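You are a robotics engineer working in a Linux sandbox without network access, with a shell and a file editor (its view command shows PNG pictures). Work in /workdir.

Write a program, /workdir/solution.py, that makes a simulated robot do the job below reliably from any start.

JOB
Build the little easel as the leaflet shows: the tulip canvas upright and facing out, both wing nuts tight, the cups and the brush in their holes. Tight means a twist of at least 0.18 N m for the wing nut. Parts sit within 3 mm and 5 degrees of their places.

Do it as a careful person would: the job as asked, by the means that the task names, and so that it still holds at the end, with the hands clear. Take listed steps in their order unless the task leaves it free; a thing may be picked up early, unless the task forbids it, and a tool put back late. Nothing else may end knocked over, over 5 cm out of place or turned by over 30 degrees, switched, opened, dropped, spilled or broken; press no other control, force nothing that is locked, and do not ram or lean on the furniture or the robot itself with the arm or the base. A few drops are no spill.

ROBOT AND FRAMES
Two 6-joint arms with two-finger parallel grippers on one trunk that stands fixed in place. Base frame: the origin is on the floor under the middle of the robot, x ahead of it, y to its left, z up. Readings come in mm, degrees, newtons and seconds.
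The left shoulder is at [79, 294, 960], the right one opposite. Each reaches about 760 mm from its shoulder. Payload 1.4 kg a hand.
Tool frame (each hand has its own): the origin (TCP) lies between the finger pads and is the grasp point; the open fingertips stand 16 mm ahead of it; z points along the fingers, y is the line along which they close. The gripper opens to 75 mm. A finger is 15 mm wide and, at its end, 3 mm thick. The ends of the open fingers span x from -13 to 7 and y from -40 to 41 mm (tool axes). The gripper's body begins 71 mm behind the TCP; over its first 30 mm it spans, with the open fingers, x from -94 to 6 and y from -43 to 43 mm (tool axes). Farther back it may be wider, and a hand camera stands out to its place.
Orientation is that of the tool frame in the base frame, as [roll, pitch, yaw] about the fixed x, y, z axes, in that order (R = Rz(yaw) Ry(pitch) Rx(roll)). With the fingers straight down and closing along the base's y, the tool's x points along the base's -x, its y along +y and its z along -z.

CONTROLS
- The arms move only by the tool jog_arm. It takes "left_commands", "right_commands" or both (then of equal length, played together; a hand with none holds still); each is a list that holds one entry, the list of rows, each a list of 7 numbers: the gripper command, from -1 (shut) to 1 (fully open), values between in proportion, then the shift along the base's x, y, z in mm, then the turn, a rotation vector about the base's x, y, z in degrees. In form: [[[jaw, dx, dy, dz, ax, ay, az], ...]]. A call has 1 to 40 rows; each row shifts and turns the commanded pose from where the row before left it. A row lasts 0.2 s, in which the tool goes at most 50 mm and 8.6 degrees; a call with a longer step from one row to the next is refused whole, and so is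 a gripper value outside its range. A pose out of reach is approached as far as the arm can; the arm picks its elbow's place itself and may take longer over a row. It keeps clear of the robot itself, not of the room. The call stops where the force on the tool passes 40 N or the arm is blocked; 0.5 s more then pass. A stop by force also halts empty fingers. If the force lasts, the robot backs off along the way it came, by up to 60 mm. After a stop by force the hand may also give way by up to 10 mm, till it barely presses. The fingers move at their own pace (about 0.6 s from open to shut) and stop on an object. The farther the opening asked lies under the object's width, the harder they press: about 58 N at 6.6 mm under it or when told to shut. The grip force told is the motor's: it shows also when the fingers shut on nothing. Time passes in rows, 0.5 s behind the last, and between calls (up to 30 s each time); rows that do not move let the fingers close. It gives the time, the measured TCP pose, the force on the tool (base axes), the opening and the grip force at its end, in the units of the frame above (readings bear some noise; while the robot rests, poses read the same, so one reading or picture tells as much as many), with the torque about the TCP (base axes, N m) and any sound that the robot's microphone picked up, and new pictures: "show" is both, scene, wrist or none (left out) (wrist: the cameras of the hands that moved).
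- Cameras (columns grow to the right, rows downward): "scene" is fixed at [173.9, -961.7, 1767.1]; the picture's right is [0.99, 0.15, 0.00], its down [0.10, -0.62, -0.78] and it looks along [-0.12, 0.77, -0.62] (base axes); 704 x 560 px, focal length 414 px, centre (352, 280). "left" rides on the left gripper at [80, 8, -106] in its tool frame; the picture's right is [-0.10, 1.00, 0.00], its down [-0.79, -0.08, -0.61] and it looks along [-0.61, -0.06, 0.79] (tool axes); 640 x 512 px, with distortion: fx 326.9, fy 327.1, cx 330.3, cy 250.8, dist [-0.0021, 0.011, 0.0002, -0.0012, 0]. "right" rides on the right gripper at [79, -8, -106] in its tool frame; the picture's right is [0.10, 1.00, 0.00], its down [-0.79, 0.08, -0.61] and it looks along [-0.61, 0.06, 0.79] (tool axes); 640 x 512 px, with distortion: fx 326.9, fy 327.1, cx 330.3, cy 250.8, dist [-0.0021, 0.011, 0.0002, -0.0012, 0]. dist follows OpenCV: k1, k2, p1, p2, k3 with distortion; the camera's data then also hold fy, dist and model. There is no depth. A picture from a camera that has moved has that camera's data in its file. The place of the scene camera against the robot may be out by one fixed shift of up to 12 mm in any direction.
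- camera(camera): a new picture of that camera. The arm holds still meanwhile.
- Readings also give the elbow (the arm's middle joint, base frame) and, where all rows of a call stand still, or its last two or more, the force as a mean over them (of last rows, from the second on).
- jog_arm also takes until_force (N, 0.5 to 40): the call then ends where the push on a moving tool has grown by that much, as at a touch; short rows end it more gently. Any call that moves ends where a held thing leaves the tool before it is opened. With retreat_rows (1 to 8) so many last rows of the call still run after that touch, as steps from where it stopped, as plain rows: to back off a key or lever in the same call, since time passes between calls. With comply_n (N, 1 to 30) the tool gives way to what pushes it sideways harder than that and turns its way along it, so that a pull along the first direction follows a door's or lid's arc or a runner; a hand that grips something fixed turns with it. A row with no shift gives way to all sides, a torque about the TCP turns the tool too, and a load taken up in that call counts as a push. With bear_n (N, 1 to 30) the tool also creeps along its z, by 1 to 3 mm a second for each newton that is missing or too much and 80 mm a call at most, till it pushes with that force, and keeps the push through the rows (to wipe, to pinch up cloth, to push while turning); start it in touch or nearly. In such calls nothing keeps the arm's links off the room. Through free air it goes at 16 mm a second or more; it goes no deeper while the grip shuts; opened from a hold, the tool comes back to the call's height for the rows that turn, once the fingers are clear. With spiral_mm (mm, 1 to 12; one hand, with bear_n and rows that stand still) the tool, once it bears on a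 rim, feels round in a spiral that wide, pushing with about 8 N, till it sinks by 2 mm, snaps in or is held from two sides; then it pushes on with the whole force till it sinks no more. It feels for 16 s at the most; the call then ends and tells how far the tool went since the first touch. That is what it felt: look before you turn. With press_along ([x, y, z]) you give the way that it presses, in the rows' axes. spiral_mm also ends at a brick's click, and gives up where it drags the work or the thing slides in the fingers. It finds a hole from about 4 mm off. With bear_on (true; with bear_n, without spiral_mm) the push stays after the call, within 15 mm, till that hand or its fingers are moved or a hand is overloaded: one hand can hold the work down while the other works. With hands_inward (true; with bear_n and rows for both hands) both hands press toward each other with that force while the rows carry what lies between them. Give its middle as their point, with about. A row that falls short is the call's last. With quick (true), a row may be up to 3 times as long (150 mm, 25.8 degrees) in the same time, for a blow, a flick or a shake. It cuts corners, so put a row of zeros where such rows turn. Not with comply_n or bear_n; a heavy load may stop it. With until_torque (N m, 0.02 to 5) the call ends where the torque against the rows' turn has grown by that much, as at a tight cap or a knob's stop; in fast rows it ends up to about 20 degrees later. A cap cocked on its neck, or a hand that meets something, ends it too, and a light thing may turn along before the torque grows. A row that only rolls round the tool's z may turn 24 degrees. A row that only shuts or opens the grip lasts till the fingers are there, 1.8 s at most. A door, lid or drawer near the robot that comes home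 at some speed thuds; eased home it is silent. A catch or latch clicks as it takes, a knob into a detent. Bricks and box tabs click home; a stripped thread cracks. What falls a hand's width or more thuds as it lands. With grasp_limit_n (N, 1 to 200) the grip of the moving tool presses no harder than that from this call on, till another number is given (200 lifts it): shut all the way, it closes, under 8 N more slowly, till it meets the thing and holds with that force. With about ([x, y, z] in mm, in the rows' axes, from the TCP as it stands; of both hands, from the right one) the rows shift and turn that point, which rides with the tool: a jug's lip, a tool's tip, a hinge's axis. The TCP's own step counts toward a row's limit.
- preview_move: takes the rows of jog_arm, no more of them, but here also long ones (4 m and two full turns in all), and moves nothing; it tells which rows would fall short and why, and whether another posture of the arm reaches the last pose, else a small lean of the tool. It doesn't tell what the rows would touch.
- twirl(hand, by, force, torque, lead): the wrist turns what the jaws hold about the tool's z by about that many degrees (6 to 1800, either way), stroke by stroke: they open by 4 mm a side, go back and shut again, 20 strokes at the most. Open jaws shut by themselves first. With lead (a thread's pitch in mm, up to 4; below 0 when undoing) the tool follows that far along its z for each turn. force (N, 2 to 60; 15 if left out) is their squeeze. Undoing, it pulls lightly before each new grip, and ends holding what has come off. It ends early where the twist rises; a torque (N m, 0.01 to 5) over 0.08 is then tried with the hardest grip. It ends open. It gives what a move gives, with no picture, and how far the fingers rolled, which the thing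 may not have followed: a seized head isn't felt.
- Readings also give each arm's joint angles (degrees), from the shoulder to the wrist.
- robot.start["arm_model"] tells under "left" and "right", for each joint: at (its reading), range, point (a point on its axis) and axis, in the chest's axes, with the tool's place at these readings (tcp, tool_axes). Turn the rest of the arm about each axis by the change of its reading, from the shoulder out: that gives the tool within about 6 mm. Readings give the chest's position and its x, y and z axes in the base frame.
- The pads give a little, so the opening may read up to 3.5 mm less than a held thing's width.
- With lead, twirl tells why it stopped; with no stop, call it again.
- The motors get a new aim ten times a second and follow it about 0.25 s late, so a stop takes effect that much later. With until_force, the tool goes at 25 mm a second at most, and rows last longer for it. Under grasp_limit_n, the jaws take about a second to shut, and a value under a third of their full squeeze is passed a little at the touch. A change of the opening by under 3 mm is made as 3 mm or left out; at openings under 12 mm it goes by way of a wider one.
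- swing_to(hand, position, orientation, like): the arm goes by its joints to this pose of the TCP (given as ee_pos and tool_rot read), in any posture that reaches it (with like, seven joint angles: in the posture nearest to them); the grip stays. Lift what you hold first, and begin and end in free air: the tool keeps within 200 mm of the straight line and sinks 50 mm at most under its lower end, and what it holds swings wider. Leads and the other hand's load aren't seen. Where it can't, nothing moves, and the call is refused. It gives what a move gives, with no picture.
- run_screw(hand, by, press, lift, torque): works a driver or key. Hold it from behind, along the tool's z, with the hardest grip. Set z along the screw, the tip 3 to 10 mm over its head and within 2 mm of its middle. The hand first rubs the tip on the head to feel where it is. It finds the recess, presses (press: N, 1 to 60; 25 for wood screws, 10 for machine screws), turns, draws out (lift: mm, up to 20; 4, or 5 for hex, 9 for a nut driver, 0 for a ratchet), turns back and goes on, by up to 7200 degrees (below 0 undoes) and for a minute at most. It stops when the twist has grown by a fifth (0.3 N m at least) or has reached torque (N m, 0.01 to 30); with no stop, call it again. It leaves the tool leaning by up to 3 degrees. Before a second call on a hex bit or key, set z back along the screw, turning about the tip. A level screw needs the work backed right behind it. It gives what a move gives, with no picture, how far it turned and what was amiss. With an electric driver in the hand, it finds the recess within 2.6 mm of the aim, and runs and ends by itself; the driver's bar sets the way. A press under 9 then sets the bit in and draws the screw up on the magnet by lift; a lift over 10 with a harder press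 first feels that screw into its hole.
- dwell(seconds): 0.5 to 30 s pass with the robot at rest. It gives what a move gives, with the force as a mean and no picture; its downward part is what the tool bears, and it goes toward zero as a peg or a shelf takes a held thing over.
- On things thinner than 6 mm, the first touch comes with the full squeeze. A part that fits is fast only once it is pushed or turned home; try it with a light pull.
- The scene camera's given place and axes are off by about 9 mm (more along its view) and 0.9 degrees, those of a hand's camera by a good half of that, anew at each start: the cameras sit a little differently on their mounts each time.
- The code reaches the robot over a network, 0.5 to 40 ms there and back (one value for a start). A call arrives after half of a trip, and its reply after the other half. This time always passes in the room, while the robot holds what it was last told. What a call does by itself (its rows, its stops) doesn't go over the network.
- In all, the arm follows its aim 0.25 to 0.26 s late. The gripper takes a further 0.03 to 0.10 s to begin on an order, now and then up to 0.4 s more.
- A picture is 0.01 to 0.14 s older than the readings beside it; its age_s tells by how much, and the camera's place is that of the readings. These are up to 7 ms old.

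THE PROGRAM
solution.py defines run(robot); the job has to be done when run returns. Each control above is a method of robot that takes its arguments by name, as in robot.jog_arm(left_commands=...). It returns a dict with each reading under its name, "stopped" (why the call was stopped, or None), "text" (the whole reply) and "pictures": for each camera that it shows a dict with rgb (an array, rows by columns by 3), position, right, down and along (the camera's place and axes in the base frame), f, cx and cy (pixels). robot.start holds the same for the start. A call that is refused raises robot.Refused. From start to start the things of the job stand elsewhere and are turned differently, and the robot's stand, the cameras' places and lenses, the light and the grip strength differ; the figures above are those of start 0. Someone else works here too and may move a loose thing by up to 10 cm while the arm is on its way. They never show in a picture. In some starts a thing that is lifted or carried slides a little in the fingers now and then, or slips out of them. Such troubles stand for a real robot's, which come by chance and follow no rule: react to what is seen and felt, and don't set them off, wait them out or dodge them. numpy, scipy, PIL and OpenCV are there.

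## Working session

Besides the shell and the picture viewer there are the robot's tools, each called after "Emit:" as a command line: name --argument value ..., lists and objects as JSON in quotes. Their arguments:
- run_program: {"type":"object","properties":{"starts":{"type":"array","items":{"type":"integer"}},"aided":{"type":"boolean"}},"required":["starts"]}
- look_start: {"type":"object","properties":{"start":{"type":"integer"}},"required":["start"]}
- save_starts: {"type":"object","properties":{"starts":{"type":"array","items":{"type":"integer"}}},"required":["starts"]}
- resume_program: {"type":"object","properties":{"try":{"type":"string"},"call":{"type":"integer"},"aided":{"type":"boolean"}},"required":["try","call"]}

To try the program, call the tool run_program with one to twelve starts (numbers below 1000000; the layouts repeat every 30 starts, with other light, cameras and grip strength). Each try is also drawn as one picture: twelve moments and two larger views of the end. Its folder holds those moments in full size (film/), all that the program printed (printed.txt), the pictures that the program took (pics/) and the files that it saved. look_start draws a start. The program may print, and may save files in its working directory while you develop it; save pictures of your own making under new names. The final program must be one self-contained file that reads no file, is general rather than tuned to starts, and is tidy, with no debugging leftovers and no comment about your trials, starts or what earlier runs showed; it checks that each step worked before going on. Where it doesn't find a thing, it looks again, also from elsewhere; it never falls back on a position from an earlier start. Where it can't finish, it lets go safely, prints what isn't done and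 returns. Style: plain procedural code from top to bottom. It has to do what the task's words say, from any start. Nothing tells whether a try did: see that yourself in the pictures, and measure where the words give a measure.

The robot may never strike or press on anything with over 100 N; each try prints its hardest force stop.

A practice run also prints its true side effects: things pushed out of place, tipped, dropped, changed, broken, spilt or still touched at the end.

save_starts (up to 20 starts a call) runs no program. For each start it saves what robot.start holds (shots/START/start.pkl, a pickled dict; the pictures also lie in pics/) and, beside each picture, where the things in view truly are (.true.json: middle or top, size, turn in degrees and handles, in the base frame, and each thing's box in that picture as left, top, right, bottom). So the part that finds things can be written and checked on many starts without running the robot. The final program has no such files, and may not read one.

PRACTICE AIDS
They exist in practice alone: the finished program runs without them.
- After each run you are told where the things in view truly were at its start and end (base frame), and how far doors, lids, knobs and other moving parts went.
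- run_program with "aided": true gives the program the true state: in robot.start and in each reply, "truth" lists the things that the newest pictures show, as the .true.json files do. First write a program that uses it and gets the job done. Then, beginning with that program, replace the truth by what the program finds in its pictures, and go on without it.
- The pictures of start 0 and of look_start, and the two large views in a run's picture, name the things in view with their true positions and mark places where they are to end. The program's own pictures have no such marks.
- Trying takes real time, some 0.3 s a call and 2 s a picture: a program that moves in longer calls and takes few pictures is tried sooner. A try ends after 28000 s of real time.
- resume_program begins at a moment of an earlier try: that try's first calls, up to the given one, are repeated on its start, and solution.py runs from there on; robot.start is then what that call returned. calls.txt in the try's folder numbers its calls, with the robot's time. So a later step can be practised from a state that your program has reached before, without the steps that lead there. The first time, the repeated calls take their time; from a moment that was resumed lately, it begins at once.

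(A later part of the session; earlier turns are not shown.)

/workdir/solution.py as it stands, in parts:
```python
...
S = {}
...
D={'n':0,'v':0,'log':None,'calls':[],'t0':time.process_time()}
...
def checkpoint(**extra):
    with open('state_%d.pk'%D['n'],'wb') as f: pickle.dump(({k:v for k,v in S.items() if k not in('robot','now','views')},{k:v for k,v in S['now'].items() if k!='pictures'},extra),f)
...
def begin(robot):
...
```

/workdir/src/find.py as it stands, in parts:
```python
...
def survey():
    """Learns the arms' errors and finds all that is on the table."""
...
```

```bash
cd /workdir && cat src/find.py src/devlog.py src/dev3.py build.sh lg.sh tmp/ed1.py
```

```text
# ---------------------------------------------------------------- finding things

CELL = 2.0
GRID = np.stack(np.meshgrid(np.arange(100, 860, CELL), np.arange(-820, 840, CELL), [TABLE], indexing='ij'), -1)[:, :, 0]
# Each colour's log(red / green) and log(blue / green), less the table's, and how far each may stray from that.
TINTS = {'table': ((-0.02, 0), (0.11, 0.22)), 'wood': ((0.4, -0.14), (0.17, 0.25)), 'dark': ((0.6, -0.12), (0.22, 0.3)),
         'brass': ((0.37, -0.7), (0.3, 0.45)), 'blue': ((-0.22, 0.6), (0.3, 0.35)), 'paper': ((0.25, 0.15), (0.2, 0.3)),
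         'steel': ((0.3, 0.08), (0.17, 0.2)), 'red': ((1.0, -0.1), (0.55, 0.45))}


def likeness(view, colour):
    """How much each pixel is of that colour."""
    if 'tint' not in view:
        level = np.log(view['rgb'] + 3)
        tint = level[..., [0, 2]] - level[..., 1:2]
        green = tint[(tint < [-0.02, -0.2]).all(-1) & (view['blocked'] == 0)]
        view['tint'] = tint - (np.median(green, 0) if len(green) > 3000 else [-0.12, -0.41])
    return np.clip(1.5 - norm((view['tint'] - TINTS[colour][0]) / TINTS[colour][1]), 0, 1).astype(np.float32)


def pixels(view, points, mask):
    """Where the points lie in the view, and how finely it shows a level face there: zero if masked or outside."""
    P = apply(inv(view['pose']), points)
    uv = project(view, P)
    shown = (P[..., 2] > 40) & (uv > 2).all(-1) & (uv < np.array(mask.shape[::-1]) - 3).all(-1) & (sample(mask, uv) == 0)
    return uv, shown * (view['pose'][2, 3] - points[..., 2]) * 300 ** 2 / norm(P) ** 3


def covered(view):
    """The pixels that the hand and the known things take up."""
    mask = view['blocked']
    for thing in S['things'].values():
        mask = cover(view, thing['model'], inv(view['pose']) @ thing['pose'], 2, mask)
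    return mask


def from_above(views, colour, levels):
    """A map of the table: 1 where something of that colour stands between the levels, -1 where it is bare, 0 if unknown."""
    total, weights = 0, 0.02
    for view in views:
        colours, mask = np.dstack([likeness(view, colour), likeness(view, 'table')]), covered(view)
        uv, weight = pixels(view, GRID.reshape(-1, 3) + np.array(levels)[:, None, None] * UP, mask)
        found = sample(colours, uv)
        total = total + weight.min(0) * (found[..., 0].min(0) - found[..., 1].max(0))
        weights = weights + weight.min(0)
    return (total / weights).reshape(GRID.shape[:2]).astype(np.float32)


def find_table(views):
    """The low and the high corner of the green table top."""
    bare = cv2.morphologyEx((from_above(views, 'wood', [0]) < -0.5).astype(np.uint8), cv2.MORPH_OPEN, np.ones((7, 7)))
    labels = cv2.connectedComponents(bare)[1]
    sizes = np.bincount(labels.ravel()) * (np.arange(labels.max() + 1) > 0)
    S['table'] = np.percentile(GRID[sizes[labels] > sizes.max() / 10][:, :2], [0.2, 99.8], axis=0)


def on_table(points, margin):
    return ((points[..., :2] > S['table'][0] + margin) & (points[..., :2] < S['table'][1] - margin)).all(-1)


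def footprint(model, pose, border):
    """A filter that answers to the model's outline from above, with bare table round it."""
    bodies = [apply(pose, body['corners']) for body in model['solids']]
    bodies = [corners[:, 1::-1] / CELL for corners in bodies if corners[:, 2].min() < 15]
    half = int(np.abs(np.vstack(bodies)).max()) + border + 2
    inside = np.zeros((2 * half + 1,) * 2, np.uint8)
    for corners in bodies:
        cv2.fillConvexPoly(inside, cv2.convexHull(np.round((corners + half) * 8).astype(np.int32)), 1, shift=3)
    outside = cv2.dilate(inside, np.ones((2 * border + 1,) * 2)) - inside
    return np.float32(inside / inside.sum() - outside / outside.sum())


def centred(model, rest):
    """The resting pose, shifted so that the middle of what lies on the table is at the origin."""
    corners = apply(rest, np.vstack([body['corners'] for body in model['solids']]))
    low = corners[corners[:, 2] < 15]
    return frame(-(low.min(0) + low.max(0)) / 2 * [1, 1, 0]) @ rest


def guesses(views, kind, rest, count):
    """The likeliest places of a thing of that kind, by its colour and its outline from above, each with its score."""
    model = KINDS[kind].get('sign', KINDS[kind]['model'])
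    rest, seen = centred(model, rest), from_above(views, KINDS[kind]['colour'], KINDS[kind]['levels'])
    yaws = np.arange(0, 360, 5)
    scores = np.array([cv2.filter2D(seen, -1, footprint(model, rz(yaw) @ rest, 3)) for yaw in yaws])
    best = scores.max(0) * on_table(GRID, 15)
    for _ in range(count):
        cell = np.unravel_index(best.argmax(), best.shape)
        yield best[cell], [frame(GRID[cell]) @ rz(yaws[scores[:, cell[0], cell[1]].argmax()] + flip) @ rest for flip in (0, 180)]
        best[norm(GRID - GRID[cell]) < 20] = 0


def judge(views, name, reach):
    """Refines a thing's place in the views. Gives the share of its edges that they bear out."""
    thing = S['things'][name]
    results = [sight(view, name, reach, max(reach, 4)) for view in views]
    weights = np.array([r['count'] / norm(r['C'][:3, 3]) for r in results]) ** 2 + 1e-9
    trust = weights * np.array([r['support'] for r in results]) ** 6 + 1e-15
    thing['pose'] = nudged(thing['pose'], np.average([gap(thing['pose'], r['pose'])[[0, 1, 5]] for r in results], 0, trust))
    return np.average([r['support'] for r in results], 0, weights)


def locate(views, name, hints=()):
    """Searches the views for a thing, among all that is not known yet. True if it was found."""
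    kind, masks, found = name.split()[0], [covered(view) for view in views], []
    points = KINDS[kind]['model']['points']
    for score, poses in [(0.6, [pose]) for pose in hints] + list(guesses(views, kind, KINDS[kind]['rest'], 5)):
        shown = [np.sqrt(pixels(view, apply(poses[0], points), mask)[1].clip(0)).sum() for view, mask in zip(views, masks)]
        best = [views[k] for k in np.argsort(shown)[-3:]]
        for pose in poses * int(score > 0.5):
            S['things'][name] = easel(pose) if kind == 'base' else new_thing(kind, pose)
            judge(best, name, np.clip(np.ptp(points, axis=0).max() / 12, 5, 30))
            support = judge(best, name, 2) * on_table(S['things'][name]['pose'][:3, 3], 0)
            found.append((support + score / 3, support, score, S['things'].pop(name)))
    log('locate', name, *[np.array(f[1:3]) for f in sorted(found, key=lambda f: -f[0])[:4]])
    found = [f for f in found if f[1] > 0.5 and f[0] > 0.85]
    if found:
        S['things'][name] = max(found, key=lambda f: f[0])[-1]
    return len(found) > 0


def learn_from_base(views):
    """Finds the base while the arms' errors are still unknown, and learns them from where each view shows it."""
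    def fits(pose, reach):
        return [fit(view, BASE, best_shift(view, BASE, inv(view['pose']) @ pose, reach), [30, 30, 30, 8, 8, 8],
                    widths=(8, 6, 4, 2.5, 1.5, 1, 0.8)) for view in views]

    poses = [pose for score, pair in guesses(views, 'base', KINDS['base']['rest'], 2) for pose in pair]
    pose, results = max(((pose, fits(pose, 45)) for pose in poses), key=lambda p: sum(r['support'] ** 4 * r['count'] for r in p[1]))
    S['marks'] = [pose]
    for _ in range(3):
        good = [(view, r) for view, r in zip(views, results) if r['support'] > 0.75 and r['count'] > 100]
        log('base', S['marks'][0][:2, 3], yaw_of(S['marks'][0]), [(r['count'], round(r['support'], 2)) for r in results if r['count']])
        if not good:
            raise Trouble('the base was not found')
        S['sights'] = []
        for view, result in good:
            note_sight(view, result, 0)
        calibrate()
        for view in views:
            view['pose'] = camera_pose(view['hand'], view['q'])
        results = fits(S['marks'][0], 8)
    S['things']['base'] = easel(S['marks'][0])


SPOTS = GRID[40::8, ::8].reshape(-1, 3) + 8 * UP


def look_round(wanted):
    """Takes a view of as much as it can of the spots of the table that are wanted."""
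    chance, options = np.random.default_rng(int(wanted.sum() * 1000)), []
    for hand in SIDE:
        for point, distance in zip(chance.choice(SPOTS, 6, p=wanted / wanted.sum()), (220, 220, 280, 280, 340, 400)):
            for T in lookouts(hand, point, distance, scenery(S['things']))[:5]:
                view = dict(S['blank'][hand], pose=T @ S['mount'][hand])
                options.append((wanted @ np.minimum(pixels(view, SPOTS, covered(view))[1], 1.2), hand, T))
    for gain, hand, T in sorted(options, key=lambda option: -option[0])[:5]:
        with contextlib.suppress(Trouble):
            park(OTHER[hand])
            travel(hand, T, 75)
            return [look(hand)]
    return []


def hunt(name, views=()):
    """Looks for a thing till it is found: in these views, then round where it was, then wherever else it could lie."""
    if name == 'base':
        for hand in SIDE:
            park(hand)
        top = bounds(S['things'][name]['model'])[:, 1, 2].max()
        S['keep_off'] = [(inv(S['things'][name]['pose']), np.array([-225, -180, -30]), np.array([225, 180, top]))]
    lost = S['things'].pop(name, None)
    hints = [lost['pose']] if lost else []
    views, wanted = list(views), on_table(SPOTS, 15) * np.clip(8 - SPOTS[:, 0] / 100, 1e-3, 1)
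    for pose in hints:
        wanted *= 0.01 + np.exp(-(norm(SPOTS - pose[:3, 3]) / 90) ** 2)
    fresh = views
    for attempt in range(12):
        if fresh and locate(views, name, hints):
            S['doubts'].discard(name)
            S['keep_off'] = []
            return views
        for view in fresh:
            wanted *= np.exp(-2.5 * pixels(view, SPOTS, covered(view))[1].clip(0, 1))
        fresh = look_round(wanted)
        views = views + fresh
    S['things'].update({name: lost} if lost else {})
    raise Trouble('the ' + name + ' was not found')


def turn_tulips_front(views):
    """Gives the canvas the pose, of the two that its outline allows, that has the red of the tulips on its front."""
    thing, red = S['things']['canvas'], {-1: [0.0], 1: [0.0]}
    for view in views:
        side = int(np.sign(apply(inv(thing['pose']), view['pose'][:3, 3])[1]))
        face = np.stack(np.meshgrid(np.arange(-60, 60, 2), [6 * side], np.arange(35, 80, 2)), -1).reshape(-1, 3)
        uv, weight = pixels(view, apply(thing['pose'], face), view['blocked'])
        red[side] += [sample(likeness(view, 'red'), uv[weight > 0]).mean() - 0.02] if (weight > 0).mean() > 0.7 else []
    log('tulips', red)
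    if sum(red[1]) > sum(red[-1]):
        thing['pose'] = thing['pose'] @ rz(180)


SURVEY = [(400, 370, 1020, 5, 25), (300, 330, 1000, 0, 0), (300, 200, 990, -90, 0),
          (330, 110, 1000, -80, 22), (400, 110, 1020, -15, 25), (310, 100, 990, -20, 0)]
SOUGHT = ['leaflet', 'ledge', 'rack', 'clamp', 'upright 1', 'upright 2', 'crossbar', 'stand',
          'cup 1', 'cup 2', 'peg 1', 'peg 2', 'nut 1', 'nut 2']


def add_contents(name, views):
    """Adds the parts that a holder holds."""
    things = S['things']
    if name == 'stand':
        things['stand']['model'] = STAND
        things['canvas'] = new_thing('canvas', things['stand']['pose'] @ shift(z=5))
        turn_tulips_front(views)
    if name == 'rack':
        for part, seat in (('brush', (0, 0, 4)), ('washer 1', (0, -55, 16)), ('washer 2', (0, -100, 16))):
            things[part] = new_thing(part.split()[0], things['rack']['pose'] @ shift(*seat))


def survey():
    """Learns the arms' errors and finds all that is on the table."""
    views = []
    park('right')
    for hand in SIDE:
        park(hand)
        find_camera(hand)
        for place in SURVEY:
            travel(hand, posture(hand, *place))
            views.append(look(hand))
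        park(hand)
    find_table(views)
    learn_from_base(views)
    find_table(views)
    for name in SOUGHT:
        if locate(views, name):
            add_contents(name, views)
    for name in SOUGHT:
        if name not in S['things']:
            views = hunt(name, views)
            add_contents(name, views)
    log('things', {name: np.round([*thing['pose'][:2, 3], yaw_of(thing['pose'])]).tolist() for name, thing in S['things'].items()}, S['table'])
import pickle, time, os
np.set_printoptions(precision=2,suppress=True,linewidth=220)
D={'n':0,'v':0,'log':None,'calls':[],'t0':time.process_time()}
def log(*a):
    if D['log'] is None: D['log']=open('log.txt','w')
    print(f"[{D['n']}]",*[round(float(x),2) if isinstance(x,(float,np.floating)) else x for x in a],file=D['log']); D['log'].flush()
def log_call(hand,part,options):
    D['n']+=1; r=S['now']
    with open('calls.pk','ab') as f: pickle.dump(dict(n=D['n'],hand=hand,aims=part[[0,-2,-1]],rows=len(part)-1,options=options,jaw=S['jaw'][hand],now={k:v for k,v in r.items() if k!='pictures'}),f)
    if r['stopped'] or 'reach' in r['text']: log('!!',hand,r['stopped'],[l for l in r['text'].split('\n') if 'reach' in l])
def log_view(view,reply):
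    D['n']+=1; view['n']=D['n']
    d={k:v for k,v in view.items() if k not in ('rgb','gx','gy','blocked')}; d['mount']=S['mount'][view['hand']]; d['truth']=D['truth']=reply.get('truth')
    with open('views.pk','ab') as f: pickle.dump(d,f)
def truth(name,hand=None):
    r=S['robot'].camera(camera=hand or 'scene'); D['n']+=1
    return [t for t in r.get('truth',[]) if t['name']==name]
def log_fit(view,name,model,result,others,delta):
    log('  fit',name,'n',result['count'],'sup',result['support'],delta)
    pts=contour(view,model,result['C'],others)[0]
    with open('fits.pk','ab') as f: pickle.dump(dict(n=view['n'],name=name,uv=project(view,apply(result['C'],pts)),C=result['C'],support=result['support']),f)
def checkpoint(**extra):
    with open('state_%d.pk'%D['n'],'wb') as f: pickle.dump(({k:v for k,v in S.items() if k not in('robot','now','views')},{k:v for k,v in S['now'].items() if k!='pictures'},extra),f)
def restore(robot,path):
    s,now,extra=pickle.load(open(path,'rb')); S.clear(); S['pressing']=None; S.update(s); S['robot']=robot; S['now']=now; D['n']=int(path.split('_')[-1][:-3]); return extra
def log_truth(name=None):
    kinds={'base':'base','upright':'upright','peg':'peg','ledge':'canvas ledge','canvas':'tulip','clamp':'clamp','crossbar':'crossbar','washer':'washer','nut':'nut','cup':'cup','brush':'brush'}
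    tr=D.get('truth') or []; b=[t for t in tr if t['name']=='easel base']
    if b: D['base']=shift(*b[0]['centre'])@shift(z=13)@rz(b[0]['yaw'])
    if 'base' not in D: return
    for t in tr:
        if name is None or kinds[name.split()[0]] in t['name']:
            p=apply(inv(D['base']),t['centre'])
            if abs(p[0])<130 and abs(p[1])<85: log('  TRUTH',t['name'],p,'yaw',wrap(t['yaw']-yaw_of(D['base'])),'tilt',t['tilt'],t['foot_top_z'])
def restore_at(robot,run,n):
    import glob
    d=glob.glob('/workdir/runs/'+run+'*')[0]; k=max(k for k in [int(f.split('_')[-1][:-3]) for f in glob.glob(d+'/state_*.pk')] if k<=n); extra=restore(robot,d+'/state_%d.pk'%k); D['n']=n
    with open(d+'/calls.pk','rb') as f:
        while f.peek(1):
            c=pickle.load(f)
            if k<c['n']<=n: S['now']=c['now']; h=c['hand']; S['aim'][h]=c['aims'][-1]; S['jaw'][h]=c['jaw']; S['goal'][h]=tool(h)
    return extra


LIMIT = 4
def run(robot):
    import glob
    t = robot.start['time']; found = []
    for d in sorted(glob.glob('/workdir/runs/0*')):
        if os.path.exists(d + '/calls.txt') and int(d.split('/')[-1][:3]) >= 34:
            for line in open(d + '/calls.txt'):
                w = line.split()
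                if w and w[0].isdigit() and abs(float(w[1]) - t) < 0.06 and os.path.exists(d + '/state_%s.pk' % w[0]): found.append((int(w[0]), d))
    n, d = max(found)
    restore(robot, d + '/state_%d.pk' % n); log('resumed', d, n)
    if 'done' not in S:
        S.update(done=len(S.pop('placed')), prepared=4, unchecked=None, keep_off=[], upset=False); S['things']['base'] = easel(S['things']['base']['pose'])
    try:
        while S['done'] < LIMIT: finish_step()
        print('done', S['done'])
    except Trouble as trouble: print('stopped', trouble)
    for hand in SIDE: look(hand)
    log_truth()
#!/bin/bash
cd /workdir/src; cat kin.py vis.py models.py parts.py devlog.py ctl.py plan.py work.py "$@" > ../solution.py
cd ..; python lint.py
#!/bin/bash
for d in runs/$1*; do echo "## $d"; grep -v "fit \|calibrate\|mount\|settle\|line_up\|leans\|watch\|frame\|eased\|gripped\|'base'" $d/log.txt | cut -c1-${2:-150}; done
import re
def sub(path, old, new, count=1):
    s=open(path).read()
    assert s.count(old)>=1, (path, old[:60])
    assert count!=1 or s.count(old)==1, ('many', path, old[:60])
    open(path,'w').write(s.replace(old,new))
def cut(path, start, end, new=''):
    s=open(path).read(); i=s.index(start); j=s.index(end,i) if end else len(s)
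    open(path,'w').write(s[:i]+new+s[j:])
W,J,F,C,P='src/work.py','src/job.py','src/find.py','src/ctl.py','src/plan.py'
```

```bash
cd /workdir && cat sim.py tmp/s6.py; ls runs | tail -20
```

```text
# offline planning test: python sim.py 0,1,2 [v]
exec(open('/workdir/fake.py').read())
LEAF={5:(567,258,-81),8:(708,-18,-90),17:(613,-284,-91),18:(744,-77,-87),20:(692,-51,-92),22:(742,-157,-88),24:(657,-169,-92),26:(740,-137,-94),27:(584,81,-91),28:(572,208,-90),2:(610,182,-91),10:(603,94,-86),23:(568,32,-92)}
def layout(k):
    T={}
    for f in glob.glob(f'/workdir/shots/{k}/pics/*.true.json'):
        for t in json.load(open(f))['things']: T[(t['name'],tuple(t['centre']))]=t
    for d in glob.glob('runs/012_start*'):
        if int(d.split('start')[1])%30==k:
            T={}
            for v in loadall(d+'/views.pk'):
                for t in v['truth']: T[(t['name'],tuple(t['centre']))]=t
    now={'time':0}
    for h in SIDE:
        P=posture(h,250,480,1000,30,10); now.update({h+'_ee_pos':P[:3,3],h+'_tool_rot':Rotation.from_matrix(P[:3,:3]).as_euler('xyz',degrees=True),h+'_opening':75,h+'_gripper_force':0})
    begin(Fake(now)); th=things_from_truth(T.values()); b=th['brush']['pose']; near,lo,hi=S['table']; S['table']=np.array([[max(near,150),lo],[858,hi]])
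    L=LEAF.get(k,(b[0,3]+115,b[1,3]+200,-90)); th['leaflet']=new_thing('leaflet',shift(L[0],L[1],740)@rz(L[2])); th['base']=easel(th['base']['pose']); S['things']=th
    if os.path.exists(f'layouts/{k}.pk'): S['things'],S['table']=pickle.load(open(f'layouts/{k}.pk','rb'))
    v=pickle.load(open('tmp/cal_35.pk','rb'))[2][-1]
    for h in SIDE: S['blank'][h]=dict({k:v[k] for k in ('fx','fy','cx','cy','dist')},hand=h); S['blank'][h]['blocked']=np.zeros((512,640),np.uint8); S['blank'][h]['blocked']=cover(S['blank'][h],gripper(75),inv(S['mount'][h]),3)
def follow_base(*a): return True
def is_there(*a): return True
def see_fitted(view,name,step):
    t=S['things'][name]; t['looks']=t.get('looks',0)+1
    return frame(step['out']*(14 if t['looks']==1 else 0))@step['goal'],S['things']['base']['pose']
def study_base(*a): pass
def hunt(name): S['doubts'].discard(name)
def insert(step,goal,hands): settle(hands[0],way_in(step,goal,step['lead'])); glide(hands[0],way_in(step,goal,{'washer':3,'peg':14}.get(step['kind'],0)))
def watch(*a): return []
OUT=[]
def log(*a):
    if VERB[0] and a[0] not in('  settle','gripped'): print(round(time.time()-t0),*[round(float(x),2) if isinstance(x,(float,np.floating)) else x for x in a],flush=True)
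    if a[0]=='=== MOVE': OUT.append('mv(%s %s %.0f%s)'%(a[1],a[2][0],a[3],' a%d'%a[4] if a[4] else ' DRAG%s'%a[5][:2].round() if a[5] is not None and len(a[5])==3 else ''))
    if a[0]=='=== FIT': OUT.append('%s%s%.0f'%(a[1][:3],a[2][0].upper(),a[3]))
    if a[0]=='TROUBLE':
        OUT.append('[%s]'%a[1])
        if sum(o[0]=='[' for o in OUT)>2: raise a[1]
    if a[0]=='pinch': OUT.append('pinch%.0f/%.0f'%tuple(a[1]))
    if a[0]=='slid': OUT.append('slide')
def plot(extra=()):
    im=np.full((400,700,3),255,np.uint8)
    def px(P): return np.int32(np.c_[350-P[:,1]/2,440-P[:,0]/2])
    for n,t in list(S['things'].items())+list(extra):
        for b in t['model']['solids'][:(1 if n=='leaflet' else 99)]: cv2.polylines(im,[cv2.convexHull(px(apply(t['pose'],b['corners'])))],True,(0,0,0) if n else (0,0,255),1)
        if n=='base':
            for c,a,r in BASE['rings']: cv2.circle(im,tuple(px(apply(t['pose'],[c]))[0].tolist()),int(r/2),(255,0,0),1)
        cv2.putText(im,n,tuple(px(t['pose'][None,:3,3])[0].tolist()),0,.35,(0,120,0))
    cv2.rectangle(im,(350-218,440-82),(350+218,400),(128,128,128),-1)
    for x in range(200,801,100): cv2.putText(im,str(x),(0,440-x//2),0,.3,(0,0,0))
    for y in range(-600,601,100): cv2.putText(im,str(y),(340-y//2,10),0,.3,(0,0,0))
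    return im
if __name__=='__main__':
  VERB[0]=len(sys.argv)>2
  for k in map(int,sys.argv[1].split(',')):
    layout(k); t0=time.time(); OUT.clear()
    try:
        while S['done']<len(STEPS):
            if any(t['kind']==STEPS[S['done']]['kind'] for t in S['things'].values()): finish_step()
            else: S['done']+=1; S['things']['base']=easel(S['things']['base']['pose']); OUT.append('-')
    except Trouble as e: pickle.dump({k:v for k,v in S.items()},open(f'tmp/fail{k}.pk','wb')); OUT.append('FAILED %s'%e)
    print(k,'site' in S and (S['site'][:2,3].round(),round(float(yaw_of(S['site'])))),' '.join(OUT),'%.0fs'%(time.time()-t0),flush=True)
import sys; sys.argv=sys.argv[:2]+['x']; __name__='x'
exec(open('/workdir/sim.py').read())
ims=[]
for k in sys.argv[1].split(','):
    S.clear(); S.update(pickle.load(open(f'tmp/fail{k}.pk','rb'))); im=plot(); cv2.putText(im,k,(5,30),0,.8,(0,0,255)); ims.append(im)
montage(ims,'tmp/a.png',2)
020_start63
020_start74
021_start63
022_start63
023_start63
024_start63
025_start63
026_start63
027_start63
028_start63
029_start63
030_start63
031_start63
032_start63
033_start63
034_start12
034_start14
034_start19
034_start7
035_start12
```

```bash
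cd /workdir && cat fake.py && ./build.sh find.py job.py && export OMP_NUM_THREADS=1 && (timeout 560 python sim.py 1,2,4,10,11,13,16 > tmp/simA.txt 2>&1 & timeout 560 python sim.py 21,23,24,25,26,27,6 > tmp/simB.txt 2>&1; wait; cat tmp/simA.txt tmp/simB.txt)
```

```text
# offline kinematic stand-in, for planner tests
import sys,os,glob,time,pickle,json
os.chdir('/workdir')
FILES=['kin','vis','models','parts','devlog','ctl','plan','find','work','job']
for f in FILES:
    if os.path.exists(f'src/{f}.py'): exec(compile(open(f'src/{f}.py').read(),f'src/{f}.py','exec'))
from tools_m import *
VERB=[0]
def log(*a):
    if VERB[0]: print(*[round(float(x),2) if isinstance(x,(float,np.floating)) else x for x in a])
def log_call(*a): D['n']+=1
def log_fit(*a): pass
def log_truth(*a): pass
def checkpoint(**k): pass
class Fake:
    def __init__(s,now): s.now=dict(now,stopped=None,text=''); s.start=s.now; s.width=0
    def jog_arm(s,**kw):
        s.now=dict(s.now)
        for h in SIDE:
            if h+'_commands' not in kw: continue
            T=S['aim'][h].copy()
            for r in kw[h+'_commands'][0]:
                assert norm(np.array(r[1:4]))<=50 and norm(np.array(r[4:]))<=8.6,r
                T=frame(T[:3,3]+r[1:4],rot(r[4:])@T[:3,:3]); s.now['time']+=.2
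            s.now[h+'_ee_pos']=T[:3,3].tolist(); s.now[h+'_tool_rot']=Rotation.from_matrix(T[:3,:3]).as_euler('xyz',degrees=True).tolist()
            s.now[h+'_opening']=max((r[0]+1)*37.5,s.width if r[0]==-1 else 0); s.now['time']+=.5
        return s.now
def look(hand):
    D['v']+=1; q=angles(hand); return dict(S['blank'][hand],hand=hand,q=q,opening=opening(hand),pose=camera_pose(hand,q),n=0)
def sight(view,name,*a,**k):
    S['robot'].width=KINDS[S['things'][name]['kind']]['grips'][0]['width']-.7; return dict(support=1,count=200,pose=S['things'][name]['pose'])
def sight_held(view,*a,**k): return dict(support=1,count=200,pose=S['held']['pose'])
def line_up(step,hands): D['v']+=len(hands); return 2
def resume(path):
    e=restore(None,path); S['robot']=Fake(S['now']); S['now']=S['robot'].now; return e

TRUE={'easel base':('base',(0,0,-13)),'easel upright':('upright',(0,0,82.5)),'ledge peg':('peg',(0,-1,0)),'canvas ledge':('ledge',(0,-10.25,13)),'tulip canvas':('canvas',(0,0,45)),
'canvas clamp':('clamp',(0,-14.6,6)),'easel crossbar':('crossbar',(0,0,6)),'washer':('washer',(0,0,1)),'wing nut':('nut',(0,0,8)),'dipper cup':('cup',(0,0,21)),'red paintbrush':('brush',(0,0,65))}
def things_from_truth(tr):
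    out={}
    for t in tr:
        if t['name'] not in TRUE: continue
        kind,c=TRUE[t['name']]; P=shift(*t['centre'])@rz(t['yaw'])@(ry(90) if kind=='upright' else np.eye(4))@inv(frame(c))
        name=kind if kind not in('upright','peg','washer','nut','cup') else kind+(' 2' if kind+' 1' in out else ' 1')
        out[name]=dict(kind=kind,model=KINDS[kind]['model'],pose=P)
    b,c=out['brush']['pose'][:3,3],out['canvas']['pose'][:3,3]
    out['rack']=dict(kind='rack',model=RACK,pose=shift(b[0],b[1],TABLE)); out['stand']=dict(kind='stand',model=STAND,pose=shift(c[0],c[1],TABLE)@rz(-90))
    out['leaflet']=dict(kind='leaflet',model=shape(10,block(-5,100,-230,230,0,80),block(40,200,-230,230,80,170),block(90,200,-230,230,170,270)),pose=shift(b[0]+105,b[1]+230,TABLE))
    S['table']=(b[0]-348,b[1]-400,b[1]+800)
    return out
SURVEY = [(400, 370, 1020, 5, 25), (300, 330, 1000, 0, 0), (300, 200, 990, -90, 0), (330, 110, 1000, -80, 22), (400, 110, 1020, -15, 25), (310, 100, 990, -20, 0)]
1 (array([ 403., -118.]), -100) mv(cup 1 l 5) slide slide mv(ledge r 14 a-16) mv(peg 2 r 15 a-25) uprL1 uprL1 pegR4 pinch3/inf pegL4 pinchinf/1 ledR3 mv(canvas l 14) canR1 claL4 croR2 wasR3 wasR3 nutR2 nutR3 cupL1 cupR1 bruR1 31s
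2 (array([405.,  36.]), -100) mv(crossbar r 6) mv(peg 2 r 9) slide uprL1 uprL1 pegR4 pinch3/inf mv(ledge r 12) pegL4 pinchinf/3 ledR4 canL2 mv(clamp l 9) claL2 croR2 wasR3 wasR3 mv(nut 1 r 7) nutL2 nutR2 cupR1 - bruR1 26s
4 (array([435.,  16.]), -90) slide mv(peg 2 l 13 a8) mv(nut 1 r 14 a35) uprL1 uprL2 pegL4 pinch3/inf mv(peg 1 l inf) [the peg 1 is out of reach] mv(peg 1 l inf) [the peg 1 is out of reach] mv(peg 1 l inf) [the peg 1 is out of reach] FAILED the peg 1 is out of reach 12s
10 (array([390.,  56.]), -90) mv(peg 1 r 9) slide uprL1 uprL2 pegR4 pinch3/inf mv(peg 2 l 9) pegL4 pinchinf/3 mv(ledge r 8) ledL4 canL1 claL2 mv(crossbar r 7) croR2 wasR4 wasR3 mv(nut 1 l 8) nutL2 - cupR1 cupR1 bruR1 22s
11 (array([390.,  70.]), -90) uprL1 mv(upright 2 l 11 a16) uprL2 mv(peg 2 r 9) pegL4 pinch3/inf mv(ledge r 16) mv(peg 1 l 9) pegR4 pinchinf/3 ledR4 canL1 claL2 croR4 wasR4 wasR3 nutL3 mv(nut 1 r 8) nutL2 cupL1 cupR2 bruR1 19s
13 (array([389., -85.]), -90) mv(crossbar r 6) mv(nut 2 r 7) slide mv(peg 2 r 14 a-16) mv(nut 1 l 17 DRAG[-122.   44.]) uprL1 uprL1 pegR4 pinch3/inf mv(peg 1 l 8) pegR4 pinchinf/2 ledR4 mv(canvas l 13 a3) canR2 claL3 croR2 wasR3 wasR3 nutR2 nutR4 cupL2 cupR2 bruR1 29s
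Traceback (most recent call last):
  File "/workdir/sim.py", line 58, in <module>
    if any(t['kind']==STEPS[S['done']]['kind'] for t in S['things'].values()): finish_step()
                                                                               ~~~~~~~~~~~^^
  File "src/job.py", line 293, in finish_step
    work_on()
    ~~~~~~~^^
  File "src/job.py", line 280, in work_on
    S['prepared'] += PREPARATIONS[S['prepared']]()
                     ~~~~~~~~~~~~~~~~~~~~~~~~~~~^^
  File "src/job.py", line 50, in choose_site
    tried[k], cost[k] = cost[k] + site_cost(sites[k]), np.inf
                                  ~~~~~~~~~^^^^^^^^^^
  File "src/job.py", line 27, in site_cost
    cost = np.minimum((both_hands(pick_costs, kind, poses, scenery(things))[0] + cost[:, None]).min((0, 2)).max(), cost.min() + 15)
                       ~~~~~~~~~~^^^^^^^^^^^^^^^^^^^^^^^^^^^^^^^^^^^^^^^^^^
  File "src/work.py", line 132, in both_hands
    return [np.array(part) for part in zip(*[function(hand, *arguments) for hand in SIDE])]
                                             ~~~~~~~~^^^^^^^^^^^^^^^^^^
  File "src/work.py", line 141, in pick_costs
    T = poses[:, None, None] @ same[:, None] @ G
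        ~~~~~~~~~~~~~~~~~~~~~^~~~~~~~~~~~~~~
ValueError: matmul: Input operand 1 has a mismatch in its core dimension 0, with gufunc signature (n?,k),(k,m?)->(n?,m?) (size 4 is different from 1)
21 (array([420., -36.]), -90) slide slide uprL1 uprL2 pegL5 pinch3/inf mv(peg 2 l inf) [the peg 2 is out of reach] mv(peg 2 l inf) [the peg 2 is out of reach] mv(peg 2 l inf) [the peg 2 is out of reach] FAILED the peg 2 is out of reach 17s
Traceback (most recent call last):
  File "/workdir/sim.py", line 58, in <module>
    if any(t['kind']==STEPS[S['done']]['kind'] for t in S['things'].values()): finish_step()
                                                                               ~~~~~~~~~~~^^
  File "src/job.py", line 293, in finish_step
    work_on()
    ~~~~~~~^^
  File "src/job.py", line 280, in work_on
    S['prepared'] += PREPARATIONS[S['prepared']]()
                     ~~~~~~~~~~~~~~~~~~~~~~~~~~~^^
  File "src/job.py", line 50, in choose_site
    tried[k], cost[k] = cost[k] + site_cost(sites[k]), np.inf
                                  ~~~~~~~~~^^^^^^^^^^
  File "src/job.py", line 27, in site_cost
    cost = np.minimum((both_hands(pick_costs, kind, poses, scenery(things))[0] + cost[:, None]).min((0, 2)).max(), cost.min() + 15)
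                       ~~~~~~~~~~^^^^^^^^^^^^^^^^^^^^^^^^^^^^^^^^^^^^^^^^^^
  File "src/work.py", line 132, in both_hands
    return [np.array(part) for part in zip(*[function(hand, *arguments) for hand in SIDE])]
                                             ~~~~~~~~^^^^^^^^^^^^^^^^^^
  File "src/work.py", line 141, in pick_costs
    T = poses[:, None, None] @ same[:, None] @ G
        ~~~~~~~~~~~~~~~~~~~~~^~~~~~~~~~~~~~~
ValueError: matmul: Input operand 1 has a mismatch in its core dimension 0, with gufunc signature (n?,k),(k,m?)->(n?,m?) (size 4 is different from 1)
```

```bash
cd /workdir && cat > src/dev4.py <<'E'


def run(robot):
    begin(robot)
    try:
        survey()
        checkpoint()
        print('surveyed', round(time.process_time() - D['t0']), S['now']['time'])
    except Trouble as trouble: print('stopped', trouble)
E
./build.sh find.py job.py dev4.py; python -c "import ast;ast.parse(open('solution.py').read())"
```

```text
TWICE run
```

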